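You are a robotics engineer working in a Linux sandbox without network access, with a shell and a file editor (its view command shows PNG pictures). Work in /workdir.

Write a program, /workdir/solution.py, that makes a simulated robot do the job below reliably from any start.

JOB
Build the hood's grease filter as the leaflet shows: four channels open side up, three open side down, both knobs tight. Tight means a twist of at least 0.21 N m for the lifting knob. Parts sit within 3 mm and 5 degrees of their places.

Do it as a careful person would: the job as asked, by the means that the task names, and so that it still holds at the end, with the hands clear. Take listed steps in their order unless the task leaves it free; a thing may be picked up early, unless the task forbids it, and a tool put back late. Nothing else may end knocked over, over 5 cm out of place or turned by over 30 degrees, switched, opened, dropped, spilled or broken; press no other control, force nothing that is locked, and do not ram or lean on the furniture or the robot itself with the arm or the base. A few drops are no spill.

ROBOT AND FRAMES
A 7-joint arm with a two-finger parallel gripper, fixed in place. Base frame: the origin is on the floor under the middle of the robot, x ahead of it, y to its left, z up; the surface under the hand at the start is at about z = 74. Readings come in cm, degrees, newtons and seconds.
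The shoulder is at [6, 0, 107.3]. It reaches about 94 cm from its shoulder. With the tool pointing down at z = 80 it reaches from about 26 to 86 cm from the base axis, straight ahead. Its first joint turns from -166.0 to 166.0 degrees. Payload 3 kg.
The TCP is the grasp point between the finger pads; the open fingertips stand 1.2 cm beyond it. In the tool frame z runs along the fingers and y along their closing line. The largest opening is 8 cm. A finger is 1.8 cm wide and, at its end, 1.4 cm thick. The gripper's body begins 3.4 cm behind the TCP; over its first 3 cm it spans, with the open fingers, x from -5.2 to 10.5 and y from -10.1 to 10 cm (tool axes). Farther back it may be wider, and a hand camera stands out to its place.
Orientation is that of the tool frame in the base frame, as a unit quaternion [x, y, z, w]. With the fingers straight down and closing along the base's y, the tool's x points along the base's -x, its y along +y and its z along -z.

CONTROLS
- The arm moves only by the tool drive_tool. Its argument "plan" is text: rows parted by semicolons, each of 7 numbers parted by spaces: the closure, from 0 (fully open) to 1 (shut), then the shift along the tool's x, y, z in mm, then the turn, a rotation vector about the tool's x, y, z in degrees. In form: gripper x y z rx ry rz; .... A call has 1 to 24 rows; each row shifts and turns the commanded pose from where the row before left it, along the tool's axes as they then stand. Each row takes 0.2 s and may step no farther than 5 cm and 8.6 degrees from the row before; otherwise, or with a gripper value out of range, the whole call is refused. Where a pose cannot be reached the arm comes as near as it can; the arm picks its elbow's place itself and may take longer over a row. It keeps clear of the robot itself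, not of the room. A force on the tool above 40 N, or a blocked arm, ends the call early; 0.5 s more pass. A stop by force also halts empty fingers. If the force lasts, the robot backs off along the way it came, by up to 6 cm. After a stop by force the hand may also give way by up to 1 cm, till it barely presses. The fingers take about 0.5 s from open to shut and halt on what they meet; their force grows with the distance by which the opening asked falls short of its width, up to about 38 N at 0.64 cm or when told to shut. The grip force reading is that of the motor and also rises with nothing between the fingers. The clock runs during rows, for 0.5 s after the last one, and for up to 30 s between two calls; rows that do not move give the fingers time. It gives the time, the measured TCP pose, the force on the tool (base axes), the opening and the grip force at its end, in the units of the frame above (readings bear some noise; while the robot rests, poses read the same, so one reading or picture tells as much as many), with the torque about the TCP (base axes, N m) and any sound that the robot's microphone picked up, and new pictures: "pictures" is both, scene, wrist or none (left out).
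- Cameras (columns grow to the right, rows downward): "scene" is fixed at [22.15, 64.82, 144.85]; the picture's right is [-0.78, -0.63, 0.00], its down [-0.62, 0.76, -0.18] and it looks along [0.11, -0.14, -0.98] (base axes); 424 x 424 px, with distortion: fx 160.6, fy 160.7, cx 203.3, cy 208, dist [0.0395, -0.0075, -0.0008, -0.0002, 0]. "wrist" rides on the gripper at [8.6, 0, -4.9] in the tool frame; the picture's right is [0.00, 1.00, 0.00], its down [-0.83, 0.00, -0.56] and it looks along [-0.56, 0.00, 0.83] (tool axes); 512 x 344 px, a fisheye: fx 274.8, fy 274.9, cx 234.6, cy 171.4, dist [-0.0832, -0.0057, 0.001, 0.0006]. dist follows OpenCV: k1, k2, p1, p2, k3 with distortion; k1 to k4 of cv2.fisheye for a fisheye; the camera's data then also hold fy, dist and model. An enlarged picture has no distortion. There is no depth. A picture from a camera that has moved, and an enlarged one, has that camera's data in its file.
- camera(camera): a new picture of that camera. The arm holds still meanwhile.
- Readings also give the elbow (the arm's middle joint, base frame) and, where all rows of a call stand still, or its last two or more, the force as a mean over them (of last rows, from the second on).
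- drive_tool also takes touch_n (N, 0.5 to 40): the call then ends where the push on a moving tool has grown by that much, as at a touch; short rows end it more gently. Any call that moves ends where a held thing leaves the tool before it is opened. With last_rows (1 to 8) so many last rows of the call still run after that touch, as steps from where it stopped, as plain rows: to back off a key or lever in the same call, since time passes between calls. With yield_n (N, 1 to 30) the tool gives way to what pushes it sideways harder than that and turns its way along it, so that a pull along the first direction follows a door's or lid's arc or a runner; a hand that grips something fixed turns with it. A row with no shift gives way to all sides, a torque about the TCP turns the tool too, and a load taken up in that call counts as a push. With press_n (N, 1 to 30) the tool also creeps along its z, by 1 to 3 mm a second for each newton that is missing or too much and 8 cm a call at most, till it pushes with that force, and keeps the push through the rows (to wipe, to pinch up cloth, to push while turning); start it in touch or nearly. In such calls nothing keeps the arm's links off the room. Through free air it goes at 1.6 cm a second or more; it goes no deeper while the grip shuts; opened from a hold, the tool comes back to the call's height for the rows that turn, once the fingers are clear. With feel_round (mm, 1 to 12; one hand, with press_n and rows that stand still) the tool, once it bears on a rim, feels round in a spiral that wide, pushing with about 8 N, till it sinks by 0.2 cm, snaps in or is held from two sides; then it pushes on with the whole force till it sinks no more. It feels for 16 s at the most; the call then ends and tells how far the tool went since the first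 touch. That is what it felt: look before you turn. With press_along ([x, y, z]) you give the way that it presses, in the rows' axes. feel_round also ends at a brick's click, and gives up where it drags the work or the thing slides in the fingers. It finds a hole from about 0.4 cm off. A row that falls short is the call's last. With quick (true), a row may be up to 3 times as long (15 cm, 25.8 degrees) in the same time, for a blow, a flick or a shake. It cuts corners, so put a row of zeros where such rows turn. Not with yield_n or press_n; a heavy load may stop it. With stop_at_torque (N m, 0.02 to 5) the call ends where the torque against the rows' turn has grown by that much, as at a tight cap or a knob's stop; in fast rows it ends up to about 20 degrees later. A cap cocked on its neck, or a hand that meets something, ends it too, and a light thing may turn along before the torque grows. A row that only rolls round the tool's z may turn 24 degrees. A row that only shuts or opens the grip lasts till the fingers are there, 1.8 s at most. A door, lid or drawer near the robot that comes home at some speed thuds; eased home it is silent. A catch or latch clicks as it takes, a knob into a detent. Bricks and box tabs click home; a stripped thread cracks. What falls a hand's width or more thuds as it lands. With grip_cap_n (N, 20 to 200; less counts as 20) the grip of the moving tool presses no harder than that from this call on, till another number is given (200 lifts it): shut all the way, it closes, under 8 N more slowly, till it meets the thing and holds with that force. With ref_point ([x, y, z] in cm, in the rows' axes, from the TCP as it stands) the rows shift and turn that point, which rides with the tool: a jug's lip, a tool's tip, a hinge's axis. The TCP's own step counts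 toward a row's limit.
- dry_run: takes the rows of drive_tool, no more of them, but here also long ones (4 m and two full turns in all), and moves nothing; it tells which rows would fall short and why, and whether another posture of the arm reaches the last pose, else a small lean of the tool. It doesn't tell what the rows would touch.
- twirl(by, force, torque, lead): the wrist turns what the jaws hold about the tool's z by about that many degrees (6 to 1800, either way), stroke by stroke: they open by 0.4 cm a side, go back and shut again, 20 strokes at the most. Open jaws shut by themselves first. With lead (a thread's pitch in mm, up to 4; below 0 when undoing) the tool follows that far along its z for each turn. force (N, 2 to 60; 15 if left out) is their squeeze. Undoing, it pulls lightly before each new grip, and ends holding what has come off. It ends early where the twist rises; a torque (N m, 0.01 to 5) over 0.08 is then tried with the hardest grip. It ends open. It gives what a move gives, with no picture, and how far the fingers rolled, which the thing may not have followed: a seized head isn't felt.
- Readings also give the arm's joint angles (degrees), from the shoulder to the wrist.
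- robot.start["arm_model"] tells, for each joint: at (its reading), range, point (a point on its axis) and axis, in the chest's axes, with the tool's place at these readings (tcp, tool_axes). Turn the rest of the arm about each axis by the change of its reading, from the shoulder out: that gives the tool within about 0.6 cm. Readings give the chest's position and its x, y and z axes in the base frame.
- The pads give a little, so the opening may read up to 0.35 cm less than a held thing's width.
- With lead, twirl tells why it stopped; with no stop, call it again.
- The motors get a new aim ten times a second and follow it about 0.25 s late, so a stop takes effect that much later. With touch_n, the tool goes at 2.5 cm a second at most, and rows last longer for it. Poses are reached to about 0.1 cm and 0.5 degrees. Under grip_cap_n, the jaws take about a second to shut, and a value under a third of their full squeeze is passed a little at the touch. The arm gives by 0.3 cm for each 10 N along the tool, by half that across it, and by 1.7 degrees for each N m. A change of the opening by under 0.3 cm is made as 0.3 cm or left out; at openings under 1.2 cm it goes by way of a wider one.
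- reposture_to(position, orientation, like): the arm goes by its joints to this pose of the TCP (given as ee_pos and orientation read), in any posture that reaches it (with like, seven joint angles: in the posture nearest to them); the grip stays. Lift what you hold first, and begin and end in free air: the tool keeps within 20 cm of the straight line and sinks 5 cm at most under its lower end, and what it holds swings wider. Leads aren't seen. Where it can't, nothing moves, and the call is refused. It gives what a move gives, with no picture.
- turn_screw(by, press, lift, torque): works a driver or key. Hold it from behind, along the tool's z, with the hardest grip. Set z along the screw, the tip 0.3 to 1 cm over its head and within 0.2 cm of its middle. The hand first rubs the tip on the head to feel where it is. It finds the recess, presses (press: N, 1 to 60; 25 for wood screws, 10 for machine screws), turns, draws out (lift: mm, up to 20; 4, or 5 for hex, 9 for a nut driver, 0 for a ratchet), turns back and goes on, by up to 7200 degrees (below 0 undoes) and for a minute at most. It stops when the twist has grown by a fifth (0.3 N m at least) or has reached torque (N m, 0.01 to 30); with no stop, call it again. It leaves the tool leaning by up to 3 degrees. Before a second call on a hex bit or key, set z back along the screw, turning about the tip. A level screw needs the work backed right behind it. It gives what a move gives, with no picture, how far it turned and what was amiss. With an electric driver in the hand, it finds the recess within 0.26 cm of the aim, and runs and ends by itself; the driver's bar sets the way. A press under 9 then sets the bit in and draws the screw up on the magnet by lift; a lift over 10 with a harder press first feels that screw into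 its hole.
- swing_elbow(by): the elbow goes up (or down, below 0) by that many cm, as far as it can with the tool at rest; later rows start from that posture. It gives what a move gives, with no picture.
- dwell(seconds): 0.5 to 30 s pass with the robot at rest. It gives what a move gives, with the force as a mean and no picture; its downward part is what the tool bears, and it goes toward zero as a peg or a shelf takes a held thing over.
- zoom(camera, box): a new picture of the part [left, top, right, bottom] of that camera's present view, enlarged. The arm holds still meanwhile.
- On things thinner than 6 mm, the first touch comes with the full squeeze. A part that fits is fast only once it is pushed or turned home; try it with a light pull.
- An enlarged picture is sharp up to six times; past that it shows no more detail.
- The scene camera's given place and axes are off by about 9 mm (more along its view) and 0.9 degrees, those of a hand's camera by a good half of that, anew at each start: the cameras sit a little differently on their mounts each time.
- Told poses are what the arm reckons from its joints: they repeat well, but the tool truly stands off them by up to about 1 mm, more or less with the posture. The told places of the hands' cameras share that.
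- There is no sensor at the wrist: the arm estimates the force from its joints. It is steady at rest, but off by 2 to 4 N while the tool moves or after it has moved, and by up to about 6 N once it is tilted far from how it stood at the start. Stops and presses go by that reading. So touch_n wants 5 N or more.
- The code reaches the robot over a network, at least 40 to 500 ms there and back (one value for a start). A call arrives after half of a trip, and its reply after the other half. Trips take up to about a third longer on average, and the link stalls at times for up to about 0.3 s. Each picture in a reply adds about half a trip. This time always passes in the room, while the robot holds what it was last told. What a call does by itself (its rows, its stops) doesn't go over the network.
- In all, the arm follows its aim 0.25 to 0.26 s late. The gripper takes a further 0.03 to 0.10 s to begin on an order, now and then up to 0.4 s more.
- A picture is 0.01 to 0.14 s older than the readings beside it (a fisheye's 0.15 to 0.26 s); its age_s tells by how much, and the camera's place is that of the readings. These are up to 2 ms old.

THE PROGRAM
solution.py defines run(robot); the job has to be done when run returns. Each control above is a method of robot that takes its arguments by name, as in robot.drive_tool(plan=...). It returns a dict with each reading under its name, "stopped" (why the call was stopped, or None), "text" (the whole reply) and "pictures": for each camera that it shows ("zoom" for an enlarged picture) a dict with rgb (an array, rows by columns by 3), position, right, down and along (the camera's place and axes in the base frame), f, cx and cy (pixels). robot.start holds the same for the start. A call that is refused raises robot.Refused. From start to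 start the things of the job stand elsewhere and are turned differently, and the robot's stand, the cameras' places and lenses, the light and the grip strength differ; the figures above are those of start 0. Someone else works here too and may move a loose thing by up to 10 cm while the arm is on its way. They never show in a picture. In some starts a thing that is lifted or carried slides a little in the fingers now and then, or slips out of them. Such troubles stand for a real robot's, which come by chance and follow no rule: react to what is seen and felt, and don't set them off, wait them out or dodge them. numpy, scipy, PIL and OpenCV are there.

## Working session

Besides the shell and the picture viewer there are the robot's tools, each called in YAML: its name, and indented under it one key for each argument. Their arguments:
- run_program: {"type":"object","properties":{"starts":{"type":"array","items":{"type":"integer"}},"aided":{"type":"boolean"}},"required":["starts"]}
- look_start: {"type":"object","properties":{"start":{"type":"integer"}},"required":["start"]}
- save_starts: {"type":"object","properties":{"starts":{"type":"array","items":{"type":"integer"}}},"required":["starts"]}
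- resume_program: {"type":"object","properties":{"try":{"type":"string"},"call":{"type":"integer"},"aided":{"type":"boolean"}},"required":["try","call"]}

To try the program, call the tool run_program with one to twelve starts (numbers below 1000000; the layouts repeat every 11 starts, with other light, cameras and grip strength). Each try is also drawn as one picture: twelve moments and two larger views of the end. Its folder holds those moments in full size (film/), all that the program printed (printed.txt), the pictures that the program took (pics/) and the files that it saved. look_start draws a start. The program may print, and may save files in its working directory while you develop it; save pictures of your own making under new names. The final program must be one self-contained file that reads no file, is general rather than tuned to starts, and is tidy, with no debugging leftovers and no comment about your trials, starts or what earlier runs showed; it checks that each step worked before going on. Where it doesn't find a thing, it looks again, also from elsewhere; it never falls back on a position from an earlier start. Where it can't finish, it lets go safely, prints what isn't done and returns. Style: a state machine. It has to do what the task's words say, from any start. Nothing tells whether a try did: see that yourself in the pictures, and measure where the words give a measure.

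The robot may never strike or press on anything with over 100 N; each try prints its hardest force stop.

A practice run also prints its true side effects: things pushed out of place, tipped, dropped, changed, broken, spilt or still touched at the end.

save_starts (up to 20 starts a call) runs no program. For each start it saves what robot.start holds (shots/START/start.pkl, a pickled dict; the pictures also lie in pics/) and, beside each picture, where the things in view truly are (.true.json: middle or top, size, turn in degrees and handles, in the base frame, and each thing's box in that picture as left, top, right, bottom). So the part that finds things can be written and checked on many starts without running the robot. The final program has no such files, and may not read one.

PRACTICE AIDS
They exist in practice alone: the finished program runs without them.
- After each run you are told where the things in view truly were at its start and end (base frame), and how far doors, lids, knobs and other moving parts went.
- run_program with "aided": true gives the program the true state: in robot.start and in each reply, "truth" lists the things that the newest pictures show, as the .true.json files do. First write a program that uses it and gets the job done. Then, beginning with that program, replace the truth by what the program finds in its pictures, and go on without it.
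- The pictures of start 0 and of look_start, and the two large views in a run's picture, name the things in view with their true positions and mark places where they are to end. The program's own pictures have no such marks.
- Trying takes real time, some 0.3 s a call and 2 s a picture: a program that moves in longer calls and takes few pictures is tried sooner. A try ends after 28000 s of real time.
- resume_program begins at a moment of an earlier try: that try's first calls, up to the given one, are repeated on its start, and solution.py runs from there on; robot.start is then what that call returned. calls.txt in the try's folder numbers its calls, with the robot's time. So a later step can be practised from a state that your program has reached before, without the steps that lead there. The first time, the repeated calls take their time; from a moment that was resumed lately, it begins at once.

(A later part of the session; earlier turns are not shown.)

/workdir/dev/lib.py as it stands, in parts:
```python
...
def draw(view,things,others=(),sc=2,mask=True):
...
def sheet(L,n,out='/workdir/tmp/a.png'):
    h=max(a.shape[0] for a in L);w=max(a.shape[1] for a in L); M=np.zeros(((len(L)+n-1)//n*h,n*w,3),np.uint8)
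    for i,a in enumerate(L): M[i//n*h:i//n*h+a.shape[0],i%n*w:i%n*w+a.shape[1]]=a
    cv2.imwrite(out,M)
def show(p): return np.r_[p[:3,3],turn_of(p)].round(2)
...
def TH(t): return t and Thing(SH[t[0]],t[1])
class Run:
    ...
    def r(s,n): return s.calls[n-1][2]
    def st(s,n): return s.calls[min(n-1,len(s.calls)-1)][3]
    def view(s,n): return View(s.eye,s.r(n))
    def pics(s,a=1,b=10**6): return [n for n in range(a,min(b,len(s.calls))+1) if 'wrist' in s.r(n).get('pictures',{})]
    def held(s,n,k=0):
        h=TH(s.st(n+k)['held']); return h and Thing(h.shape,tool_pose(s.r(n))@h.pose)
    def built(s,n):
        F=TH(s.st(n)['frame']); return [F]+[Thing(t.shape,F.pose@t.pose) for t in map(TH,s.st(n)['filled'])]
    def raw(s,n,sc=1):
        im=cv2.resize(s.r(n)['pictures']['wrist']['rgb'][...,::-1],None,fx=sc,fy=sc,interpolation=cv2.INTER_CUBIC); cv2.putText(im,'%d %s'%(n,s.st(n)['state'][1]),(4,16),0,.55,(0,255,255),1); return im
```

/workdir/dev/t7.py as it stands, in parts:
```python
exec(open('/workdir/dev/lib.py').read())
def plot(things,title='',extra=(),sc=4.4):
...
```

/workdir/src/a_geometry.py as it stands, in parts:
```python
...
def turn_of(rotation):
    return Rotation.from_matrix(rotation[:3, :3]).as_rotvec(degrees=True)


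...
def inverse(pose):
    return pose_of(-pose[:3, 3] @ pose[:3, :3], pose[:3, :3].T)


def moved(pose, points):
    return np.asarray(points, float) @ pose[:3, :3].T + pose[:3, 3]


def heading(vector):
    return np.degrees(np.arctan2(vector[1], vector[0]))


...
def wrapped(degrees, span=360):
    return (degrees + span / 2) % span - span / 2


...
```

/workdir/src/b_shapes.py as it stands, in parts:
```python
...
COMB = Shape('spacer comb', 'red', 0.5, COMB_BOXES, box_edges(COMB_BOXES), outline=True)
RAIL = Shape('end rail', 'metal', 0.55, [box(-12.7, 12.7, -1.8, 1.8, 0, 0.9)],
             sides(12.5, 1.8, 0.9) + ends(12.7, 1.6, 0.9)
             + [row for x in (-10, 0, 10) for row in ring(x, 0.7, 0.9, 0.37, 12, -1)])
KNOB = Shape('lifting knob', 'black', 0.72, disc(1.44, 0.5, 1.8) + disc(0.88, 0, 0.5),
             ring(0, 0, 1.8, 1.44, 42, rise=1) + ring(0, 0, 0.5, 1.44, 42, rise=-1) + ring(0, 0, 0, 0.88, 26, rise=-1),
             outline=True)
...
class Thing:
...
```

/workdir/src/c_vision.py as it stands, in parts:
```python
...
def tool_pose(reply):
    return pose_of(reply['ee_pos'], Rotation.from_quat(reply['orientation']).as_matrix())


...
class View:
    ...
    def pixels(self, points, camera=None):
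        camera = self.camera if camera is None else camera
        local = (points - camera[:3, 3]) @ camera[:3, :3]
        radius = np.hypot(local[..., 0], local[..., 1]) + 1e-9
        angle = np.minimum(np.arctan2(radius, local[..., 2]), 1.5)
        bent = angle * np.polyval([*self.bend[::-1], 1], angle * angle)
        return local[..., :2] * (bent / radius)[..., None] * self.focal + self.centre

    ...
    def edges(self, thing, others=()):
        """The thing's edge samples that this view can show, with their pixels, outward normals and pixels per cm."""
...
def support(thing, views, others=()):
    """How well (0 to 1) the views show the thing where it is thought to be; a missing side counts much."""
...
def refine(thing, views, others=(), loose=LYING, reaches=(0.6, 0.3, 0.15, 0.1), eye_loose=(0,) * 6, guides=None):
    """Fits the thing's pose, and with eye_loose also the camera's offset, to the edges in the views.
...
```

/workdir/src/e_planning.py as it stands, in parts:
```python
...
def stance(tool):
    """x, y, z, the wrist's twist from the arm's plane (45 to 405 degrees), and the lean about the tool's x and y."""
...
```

View /workdir/tmp/a.png

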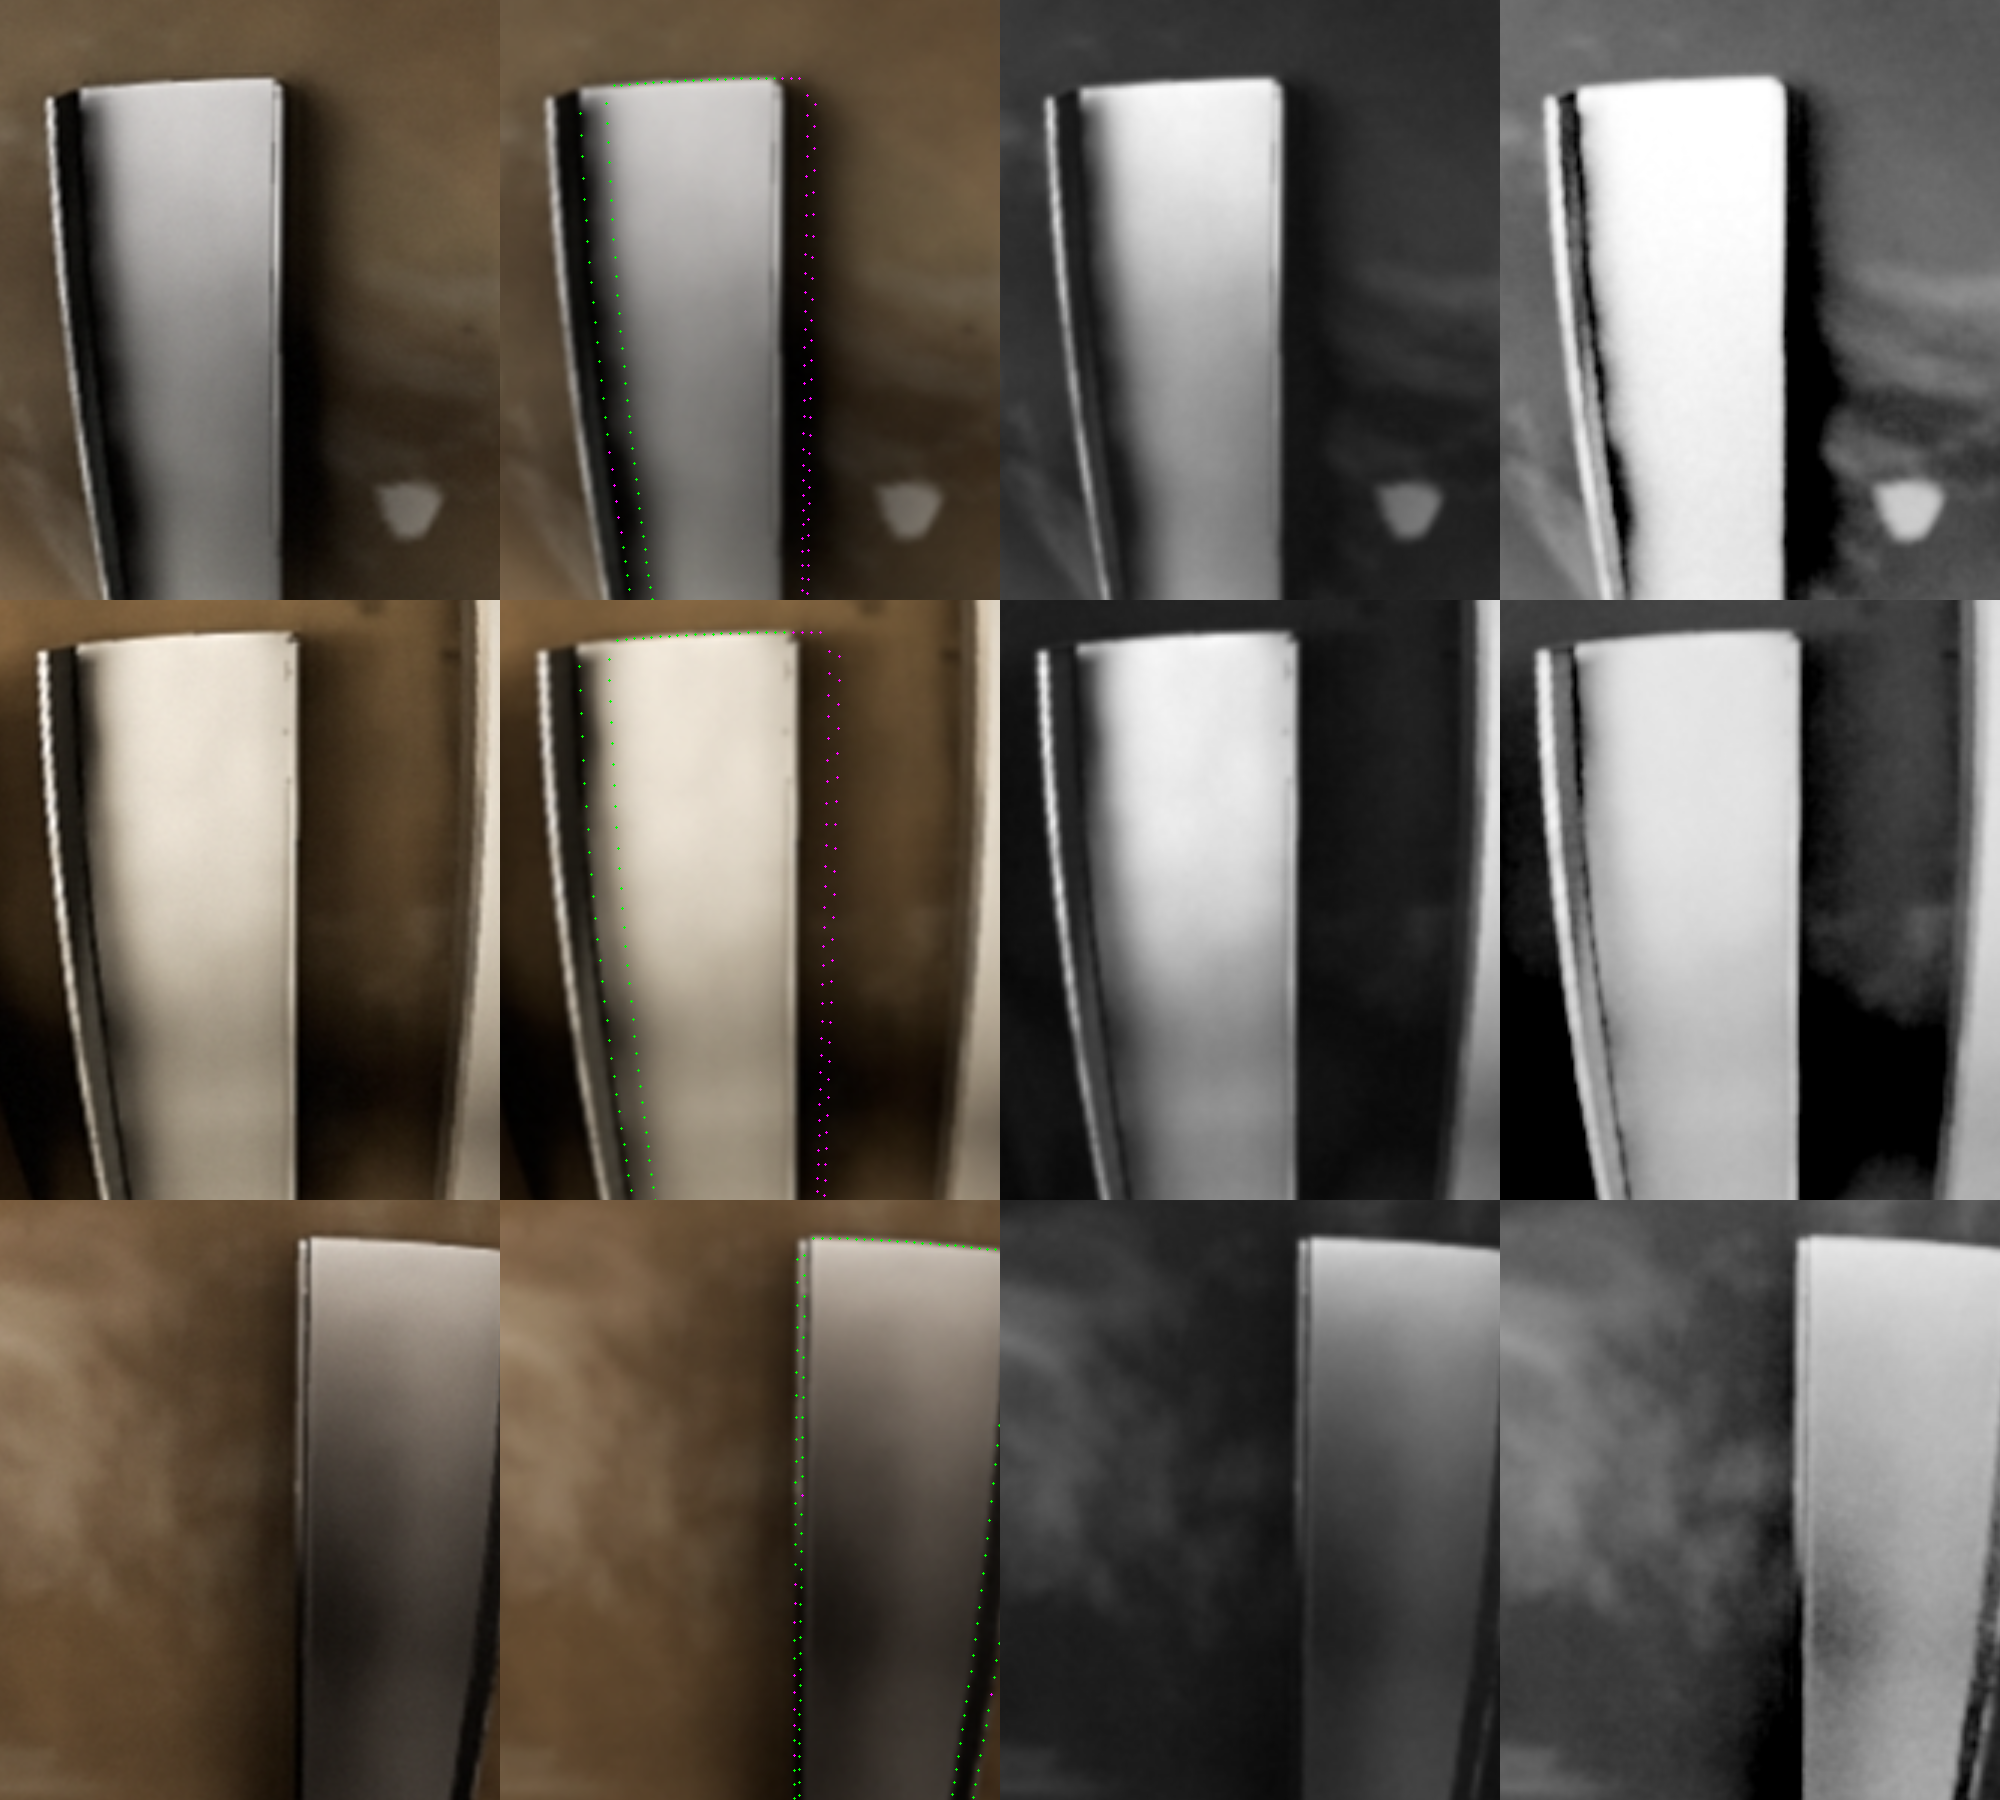

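```bash
cd /workdir && sed -n '/^1[1-8][0-9] /p;/^2[89][0-9] /p;/^3[0-3][0-9] /p' runs/013_start15/log.txt | grep -v == | cut -c1-150; echo; sed -n '/^3[4-7][0-9] /p' runs/013_start14/log.txt | grep -v == | cut -c1-150; grep -h calibrated runs/013*/log.txt
```

```text
115 gripped 1.32 43.00 d[0.00 -0.02 -0.02 -0.33 0.25 -0.09]
117 held d[-0.26 0.03 0.10 -0.39 0.82 0.17] 0.84
118 held d[-0.28 0.05 0.24 -0.32 1.51 0.19] 0.84
118 frame d[-0.07 0.03 0.00 0.00 0.00 -0.12] 0.85
130 inserted spacer comb [0.00 -6.00 1.90] True 0.36 d[0.09 0.03 -0.36 -0.23 -0.24 0.40] [-1.30 1.30 -0.60]
131 SETBACK The spacer comb did not go in
132 held d[-0.28 0.03 0.27 -0.39 2.04 0.44] 0.84
132 frame d[0.03 0.03 0.00 0.00 0.00 -0.01] 0.81
144 inserted spacer comb [0.00 -6.00 1.90] True 0.16 d[-0.01 -0.02 -0.16 -0.31 -0.40 -0.02] [-0.20 1.50 0.70]
146 frame d[-0.03 -0.04 0.00 0.00 0.00 0.07] 0.82
146 verify d[-0.02 0.03 0.13 0.23 -0.07 -0.02] 0.80
146 draw [24.84 74.33 75.70 165.00 0.00 0.00] [-4.70 1.71 0.00]
147 again spacer comb d[-0.38 0.34 0.00 0.00 0.00 0.05] 0.30
150 pressed 0.04 [-1.40 0.90 3.30]
151 drawn 0.05 [1.40 1.90 7.30] None
152 again spacer comb d[-0.12 -0.12 0.00 0.00 0.00 -0.09] 0.29
153 again spacer comb d[0.02 -0.00 0.00 0.00 0.00 0.16] 0.35
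155 again spacer comb d[-0.47 0.01 0.00 0.00 0.00 -0.09] 0.33
158 gripped 1.32 42.80 d[-0.01 -0.06 0.03 -0.22 -0.05 0.04]
160 held d[0.01 0.01 0.04 -0.47 0.08 0.44] 0.82
161 held d[-0.38 0.02 0.15 -0.53 0.67 0.42] 0.84
161 frame d[0.12 0.09 0.00 0.00 0.00 -0.05] 0.77
173 inserted spacer comb [0.00 6.00 1.90] True 1.93 d[-0.03 -0.02 -1.93 -0.09 -0.24 0.30] [-1.80 1.70 0.30]
174 SETBACK The spacer comb did not go in
175 held d[-0.43 0.01 0.23 -0.56 2.59 0.60] 0.84
175 frame d[0.02 -0.04 0.00 0.00 0.00 0.11] 0.76
187 inserted spacer comb [0.00 6.00 1.90] True 2.22 d[0.06 -0.08 -2.22 -0.22 -0.10 0.10] [-0.90 1.60 1.20]
188 SETBACK The spacer comb did not go in
189 held d[-0.47 0.01 0.27 -0.55 3.14 0.58] 0.84
189 frame d[-0.02 0.00 0.00 0.00 0.00 -0.10] 0.77
281 frame d[-0.10 -0.15 0.00 0.00 0.00 0.35] 0.53
281 verify d[-0.07 -0.17 0.11 0.16 -0.04 0.02] 0.78
282 again end rail d[0.23 -0.08 0.00 0.00 0.00 0.21] 0.32
284 again end rail d[0.06 -0.02 0.00 0.00 0.00 0.05] 0.22
289 gripped 3.56 43.50 d[-0.01 0.02 0.01 0.04 -0.11 -0.34]
291 held d[0.02 0.03 0.07 0.06 -0.15 0.07] 0.56
292 held d[0.02 0.04 0.08 0.06 -0.20 0.00] 0.77
292 frame d[0.18 0.00 0.00 0.00 0.00 0.06] 0.90
301 inserted end rail [0.00 10.10 4.10] True 2.53 d[0.00 -0.00 -2.53 -0.05 0.16 -0.04] [-1.00 1.80 1.80]
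302 SETBACK The end rail did not go in
303 held d[0.01 0.04 0.10 0.11 0.13 0.07] 0.76
303 frame d[-0.02 0.00 0.00 0.00 0.00 -0.05] 0.92
315 inserted end rail [0.00 10.10 4.10] True 2.48 d[0.05 0.00 -2.48 0.00 -0.17 -0.32] [-0.90 0.50 2.80]
316 SETBACK The end rail did not go in
317 held d[0.01 0.04 0.11 0.16 0.36 0.15] 0.74
317 frame d[0.01 -0.00 0.00 0.00 0.00 0.02] 0.92
329 inserted end rail [0.00 10.10 4.10] True 2.48 d[-0.02 -0.02 -2.48 -0.03 -0.19 -0.27] [-1.70 0.20 0.60]
330 SETBACK The end rail did not go in
331 held d[0.00 0.03 0.13 0.19 0.65 0.22] 0.74
331 frame d[-0.00 -0.00 0.00 0.00 0.00 0.00] 0.93
338 inserted end rail [0.00 10.10 4.10] True 2.48 d[0.02 0.03 -2.48 0.18 -0.03 -0.09] [1.70 1.90 2.00]
339 SETBACK The end rail did not go in

342 inserted end rail [0.00 10.10 4.10] True 0.10 d[0.09 0.01 -0.10 -0.04 -0.07 -0.13] [1.10 2.50 -0.10]
344 frame d[0.02 0.12 0.00 0.00 0.00 -0.10] 0.38
344 verify d[-0.05 -0.18 0.08 -0.25 -0.17 -0.05] 0.69
345 again lifting knob d[-0.07 -0.33 0.00 0.00 0.00 0.00] 0.15
347 again lifting knob d[-0.02 -0.03 0.00 0.00 0.00 0.00] 0.13
352 gripped 2.92 36.70 d[-0.01 0.07 0.00 0.21 0.14 -0.00]
354 held d[-0.01 0.07 0.00 0.21 0.14 -0.00] 0.93
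355 held d[-0.01 0.07 -0.00 0.21 0.14 -0.00] 0.92
355 frame d[-0.22 0.00 0.00 0.00 0.00 -0.03] 0.90
362 inserted lifting knob [0.00 -10.80 5.00] True 1.51 d[0.00 -0.02 -1.51 0.05 -0.16 -0.40] [0.50 1.10 0.70]
363 SETBACK The lifting knob did not go in
364 held d[-0.01 0.07 0.00 0.21 0.14 -0.00] 0.93
364 frame d[-0.04 -0.00 0.00 0.00 0.00 -0.00] 0.89
368 inserted lifting knob [0.00 -10.80 5.00] True 1.48 d[-0.00 -0.02 -1.48 0.12 -0.07 0.18] [0.60 1.10 3.60]
369 SETBACK The lifting knob did not go in
370 held d[-0.01 0.07 0.01 0.21 0.14 -0.00] 0.93
370 frame d[0.03 -0.00 0.00 0.00 0.00 -0.01] 0.88
376 inserted lifting knob [0.00 -10.80 5.00] True 1.48 d[-0.01 0.05 -1.48 0.05 -0.17 0.08] [1.30 1.60 2.20]
377 SETBACK The lifting knob did not go in
378 held d[-0.01 0.07 0.02 0.21 0.14 -0.00] 0.92
378 frame d[0.03 0.00 0.00 0.00 0.00 -0.00] 0.89
10 calibrated [40.33 46.46 74.00 0.00 0.00 134.67] 0.76 7 d[-0.26 -0.38 1.49 0.10 0.28 -0.37]
16 calibrated [33.81 38.38 74.00 0.00 0.00 137.13] 0.74 7 d[0.19 0.27 -0.56 0.19 0.22 -0.17]
10 calibrated [32.09 37.80 74.00 0.00 0.00 44.47] 0.84 7 d[-0.46 0.06 -0.30 0.01 0.69 -0.45]
10 calibrated [28.53 39.44 74.00 0.00 0.00 134.44] 0.77 7 d[0.13 -0.83 0.20 -0.13 0.19 -0.82]
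```

```bash
cd /workdir && cat > tmp/x.py <<'E'
exec(open('/workdir/dev/lib.py').read())
L=[]; R=Run('013_start15')
for n in (153,155,161,173,281,292,301):
    v=R.view(n); h=R.held(n,1) or R.held(n); B=R.built(n+1)
    th=[h] if n in (161,173) else [TH(R.st(n+1)['loose'][-1])] if n<160 else [B[0]]
    im=draw(v,th,(B+[h] if h else B) if n>200 else [],sc=1.3,mask=False); cv2.putText(im,'%d %s'%(n,R.st(n)['state'][1]),(4,16),0,.55,(0,255,255),1); L.append(im)
R=Run('013_start14')
for n in (355,362):
    v=R.view(n); h=R.held(n); B=R.built(n+1); L.append(draw(v,[B[0]],B+[h],sc=1.3,mask=False))
sheet(L,3)
E
python3 tmp/x.py
```

```text
(no output)
```

View /workdir/tmp/a.png

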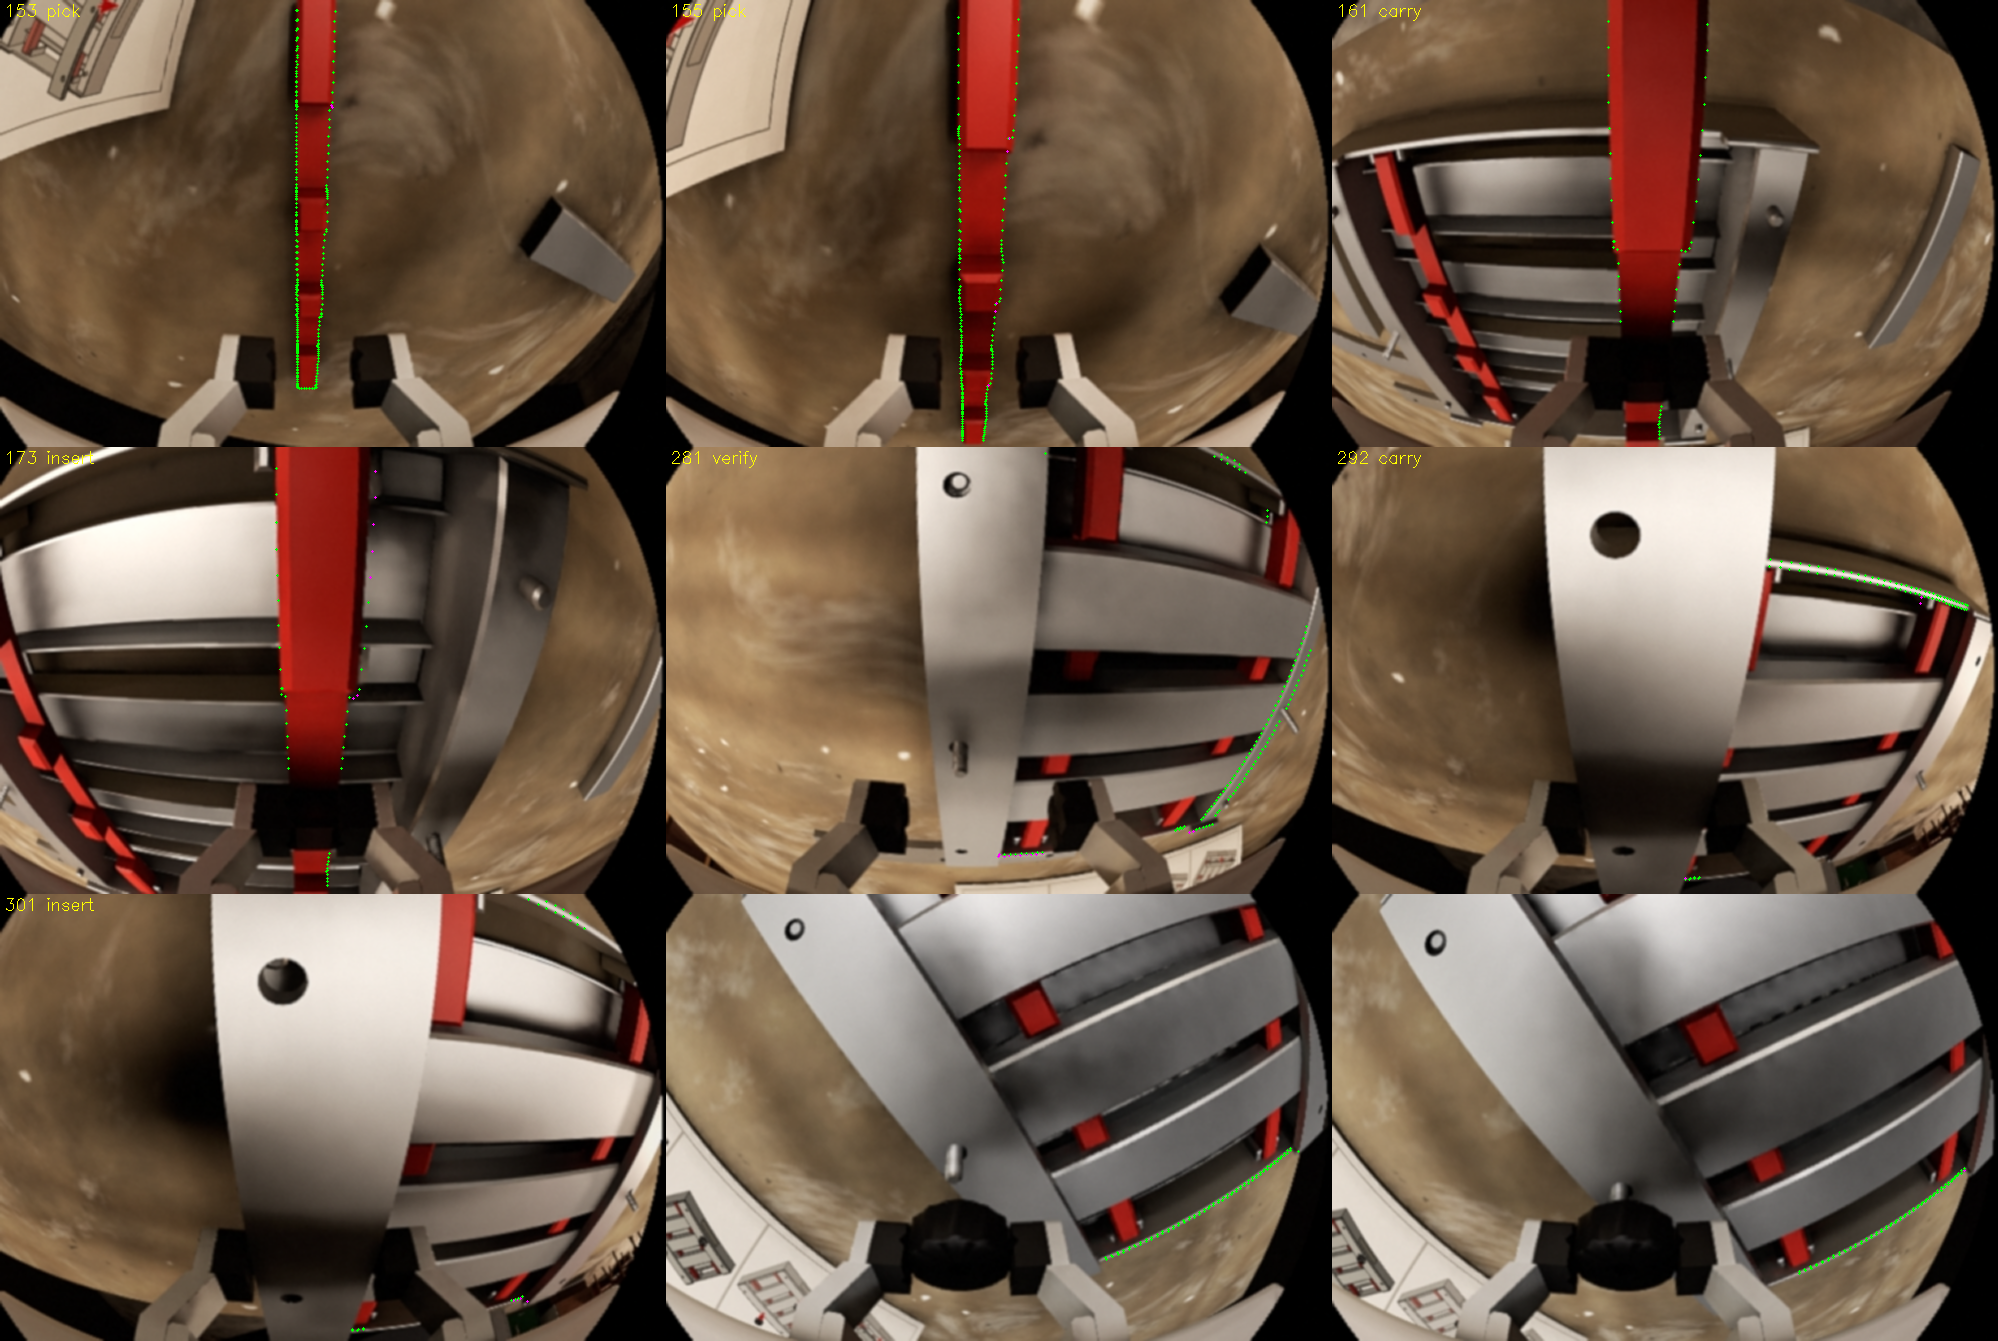

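```bash
cd /workdir && cat > tmp/x.py <<'E'
exec(open('/workdir/dev/lib.py').read())
L=[]; R=Run('012')
def wire(R,n,t,box,sc=5):
    v=R.view(n); im=R.raw(n,sc); px=(v.pixels(moved(t.pose,t.shape.edges[:,:3]))+.5)*sc-.5; a=im.copy()
    for u,w in px: cv2.circle(a,(int(u),int(w)),1,(0,255,0),-1)
    x,y,w,h=box; return [im[y*sc:(y+h)*sc,x*sc:(x+w)*sc],a[y*sc:(y+h)*sc,x*sc:(x+w)*sc]]
for n,m in ((118,117),(148,147)):
    h=Thing(COMB,tool_pose(R.r(n))@R.st(m)['held'][1]); print(show(h.pose),[(t['centre'],t['yaw']) for t in R.r(n)['truth'] if 'comb' in t['name']])
    L+=wire(R,n,h,(190,120,100,130))
R=Run('013_start15'); h=Thing(COMB,tool_pose(R.r(160))@R.st(159)['held'][1]);L+=wire(R,160,h,(200,120,100,130))
R=Run('012'); n=183; L+=[a[:, :500] for a in wire(R,n,R.built(n)[-1],(90,60,100,130))]
sheet(L,4)
E
python3 tmp/x.py
```

```text
[59.01 50.65 82.36 -0.13  0.13 89.9 ] [([59.0, 50.5, 83.2], -90.0), ([73.9, 52.0, 74.8], 163.0)]
[ 65.9   52.08  82.45  -0.     0.   162.74] [([49.1, 14.8, 76.7], 176.0), ([65.9, 52.1, 83.3], 163.0)]
```

View /workdir/tmp/a.png

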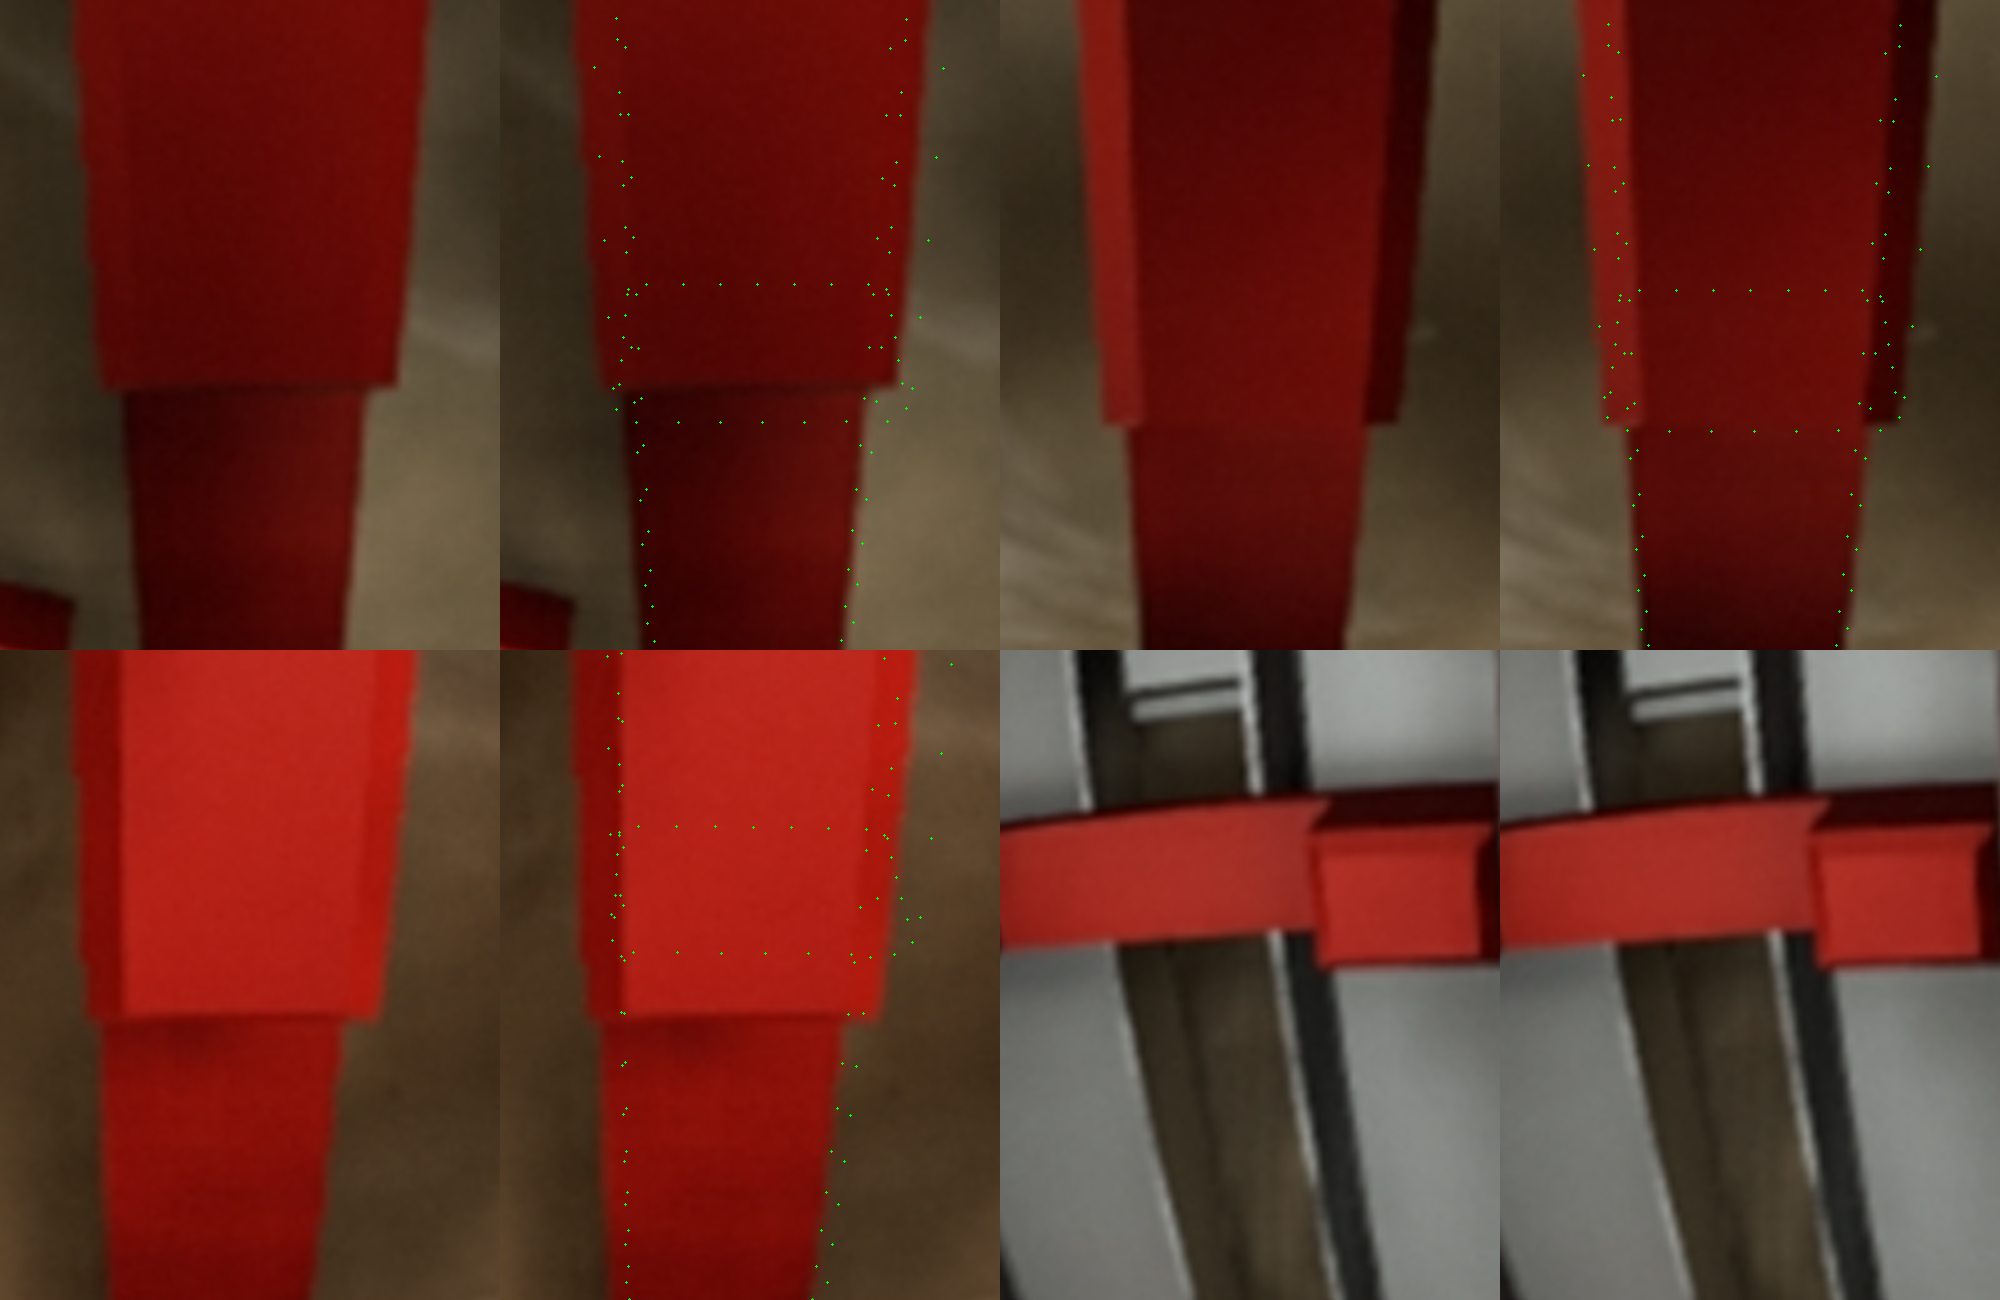

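```bash
cd /workdir && cat > tmp/x.py <<'E'
exec(open('/workdir/dev/lib.py').read())
for name in ('012','013_start15','013_start14'):
    R=Run(name); F0=[TH(R.st(n)['frame']) for n in R.pics() if R.st(n)['state'][1]=='survey'][0]; print(name)
    for n in R.pics():
        s=R.st(n)
        if s['state'][1] not in('carry',) or not s['held'] or s['held'][0]==KNOB.name: continue
        v=R.view(n); B=[Thing(t.shape,F0.pose@t.pose) for t in map(TH,s['filled'])]+[R.held(n,1) or R.held(n)]
        f,d=refine(F0,[v],B,loose=(1,1,0,0,0,3),reaches=(.3,.15,.1)); seat=s['plan'][2][1][:3,3]
        e=moved(inverse(F0.pose)@f.pose,seat)-seat
        print(n,s['held'][0][-6:],'tw%3.0f'%stance(v.tool)[3],'yaw%4.0f'%wrapped(heading(v.tool[:,0])-heading(F0.pose[:,0])),e[:2].round(2),'%.2f'%turn_of(inverse(F0.pose)@f.pose)[2],d[[0,1,5]].round(2))
        if s['held'][0]==RAIL.name and len(s['filled'])==10: break
E
python3 tmp/x.py
```

```text
012
29 de up) tw243 yaw -90 [0.04 0.01] 0.18 [0.05 0.02 0.17]
38 de up) tw244 yaw -90 [ 0.07 -0.02] 0.17 [0.06 0.02 0.17]
55 de up) tw250 yaw -90 [-0.12 -0.03] -0.20 [0.06 0.02 0.19]
79 de up) tw245 yaw -90 [ 0.   -0.04] 0.29 [0.02 0.02 0.12]
101 de up) tw249 yaw -90 [ 0.02 -0.01] 0.10 [0.02 0.02 0.12]
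119 r comb tw153 yaw-180 [-0.01  0.03] -0.01 [0.01 0.02 0.14]
149 r comb tw139 yaw 180 [ 0.01 -0.01] -0.04 [0.01 0.03 0.14]
169  down) tw247 yaw -90 [0.03 0.06] 0.24 [0.03 0.02 0.13]
206  down) tw244 yaw -90 [-0.   -0.01] 0.30 [0.03 0.02 0.19]
230  down) tw249 yaw -90 [ 0.04 -0.04] -0.02 [0.03 0.02 0.16]
262 d rail tw159 yaw-180 [-0.01 -0.09] 0.14 [0.02 0.08 0.22]
293 d rail tw295 yaw -64 [-0.04  0.17] 0.45 [0.03 0.21 0.32]
013_start15
37 de up) tw267 yaw -90 [0.04 0.05] 0.15 [0.06 0.02 0.17]
53 de up) tw267 yaw -91 [-0.1  -0.14] -0.14 [0.07 0.02 0.19]
76 de up) tw267 yaw -90 [-0.07  0.03] 0.35 [0.03 0.02 0.12]
99 de up) tw268 yaw -90 [-0.1  -0.08] 0.05 [0.02 0.02 0.12]
118 r comb tw176 yaw-180 [-0.1 -0. ] -0.12 [0.01 0.02 0.14]
132 r comb tw175 yaw 180 [-0.07  0.03] -0.08 [0.01 0.02 0.14]
161 r comb tw159 yaw-180 [0.04 0.08] -0.08 [0.01 0.03 0.15]
175 r comb tw158 yaw 180 [0.05 0.03] 0.05 [0.01 0.03 0.14]
189 r comb tw158 yaw-180 [0.05 0.04] -0.09 [0.01 0.03 0.15]
209  down) tw268 yaw -90 [-0.05 -0.  ] 0.21 [0.03 0.02 0.14]
233  down) tw268 yaw -90 [-0.07  0.06] 0.30 [0.03 0.02 0.2 ]
256  down) tw268 yaw -90 [-0.05 -0.1 ] -0.08 [0.03 0.02 0.15]
274 d rail tw182 yaw 180 [-0.13 -0.22] -0.60 [0.02 0.08 0.22]
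292 d rail tw341 yaw   0 [0.05 0.  ] 0.08 [0.01 1.   0.21]
013_start14
34 de up) tw182 yaw  90 [0.06 0.03] -0.08 [0.06 0.01 0.13]
72 de up) tw162 yaw  90 [ 0.07 -0.11] -0.12 [0.06 0.02 0.21]
89 de up) tw179 yaw  90 [ 0.04 -0.04] 0.05 [0.02 0.01 0.09]
97 de up) tw179 yaw  90 [ 0.03 -0.05] 0.07 [0.02 0.01 0.09]
156 de up) tw165 yaw  90 [ 0.03 -0.14] 0.03 [0.02 0.02 0.11]
174 r comb tw273 yaw-180 [-0.01  0.02] 0.05 [0.01 0.02 0.13]
201 r comb tw273 yaw 180 [0.15 0.03] 0.02 [0.01 0.02 0.12]
216  down) tw172 yaw  90 [ 0.1  -0.08] -0.01 [0.03 0.01 0.09]
239  down) tw181 yaw  90 [ 0.09 -0.03] 0.13 [0.03 0.02 0.12]
279  down) tw164 yaw  90 [ 0.01 -0.17] -0.03 [0.03 0.02 0.12]
298 d rail tw271 yaw-180 [-0.05  0.09] -0.04 [0.01 0.07 0.18]
330 d rail tw272 yaw 180 [0.19 0.  ] 0.02 [0.02 1.   0.32]
```

```bash
cd /workdir && cat > tmp/x.py <<'E'
exec(open('/workdir/dev/lib.py').read())
for name in ('012','013_start15','013_start14'):
    R=Run(name); F0=[TH(R.st(n)['frame']) for n in R.pics() if R.st(n)['state'][1]=='survey'][0]; m0=R.eye.mount
    ns=[n for n in R.pics() if R.st(n)['state'][1]=='find_frame']; V=[R.view(n) for n in ns]; V=[v for v in V if support(F0,[v])>.5][-10:]
    F1,d=refine(F0,V,reaches=(.3,.3,.15,.1),eye_loose=(1,)*6); print(name,len(V),show(inverse(F0.pose)@F1.pose),d,show(inverse(m0)@R.eye.mount)); F0=F1; o=[]
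    for n in R.pics():
        s=R.st(n)
        if s['state'][1] not in('carry',) or not s['held'] or s['held'][0] in (KNOB.name,RAIL.name): continue
        v=R.view(n); B=[Thing(t.shape,F0.pose@t.pose) for t in map(TH,s['filled'])]+[R.held(n,1) or R.held(n)]
        f,d=refine(F0,[v],B,loose=(1,1,0,0,0,3),reaches=(.3,.15,.1)); seat=s['plan'][2][1][:3,3]
        e=moved(inverse(F0.pose)@f.pose,seat)-seat
        o.append('%s(%.2f %.2f %.2f)'%(s['held'][0][-4:],*e[:2],turn_of(inverse(F0.pose)@f.pose)[2]))
    print(*o)
E
python3 tmp/x.py
```

```text
012 9 [ 0.   -0.    0.    0.    0.    0.05] [0.006 0.005 0.    0.    0.    0.073] [-0.01  0.   -0.    0.01  0.02 -0.03]
 up)(0.04 0.02 0.16)  up)(0.06 -0.01 0.15)  up)(-0.13 -0.04 -0.21)  up)(-0.00 -0.04 0.28)  up)(0.01 -0.01 0.09) comb(-0.01 0.03 -0.02) comb(0.02 -0.00 -0.05) own)(0.03 0.06 0.23) own)(-0.00 -0.00 0.29) own)(0.04 -0.05 -0.03)
013_start15 10 [-0.01  0.    0.    0.    0.   -0.53] [0.006 0.005 0.    0.    0.    0.054] [ 0.16  0.   -0.01  0.01 -0.43  0.38]
 up)(0.12 -0.02 0.24)  up)(-0.05 -0.08 -0.14)  up)(-0.03 -0.00 0.37)  up)(-0.06 -0.04 0.05) comb(-0.05 -0.04 -0.16) comb(-0.01 -0.01 -0.10) comb(0.01 0.04 -0.11) comb(0.02 -0.00 -0.02) comb(0.01 0.00 -0.11) own)(0.00 0.01 0.24) own)(-0.03 0.02 0.22) own)(-0.01 -0.04 -0.08)
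013_start14 10 [ 0.   -0.    0.    0.    0.   -0.56] [0.006 0.005 0.    0.    0.    0.052] [ 0.1  -0.04  0.01 -0.09 -0.28  0.49]
 up)(0.01 -0.01 -0.11)  up)(0.03 -0.01 -0.09)  up)(0.00 -0.07 0.03)  up)(-0.01 -0.08 0.05)  up)(-0.02 -0.06 0.00) comb(0.03 -0.03 0.07) comb(0.06 -0.03 0.03) own)(0.06 -0.06 -0.01) own)(0.05 -0.07 0.12) own)(-0.04 -0.09 -0.04)
```

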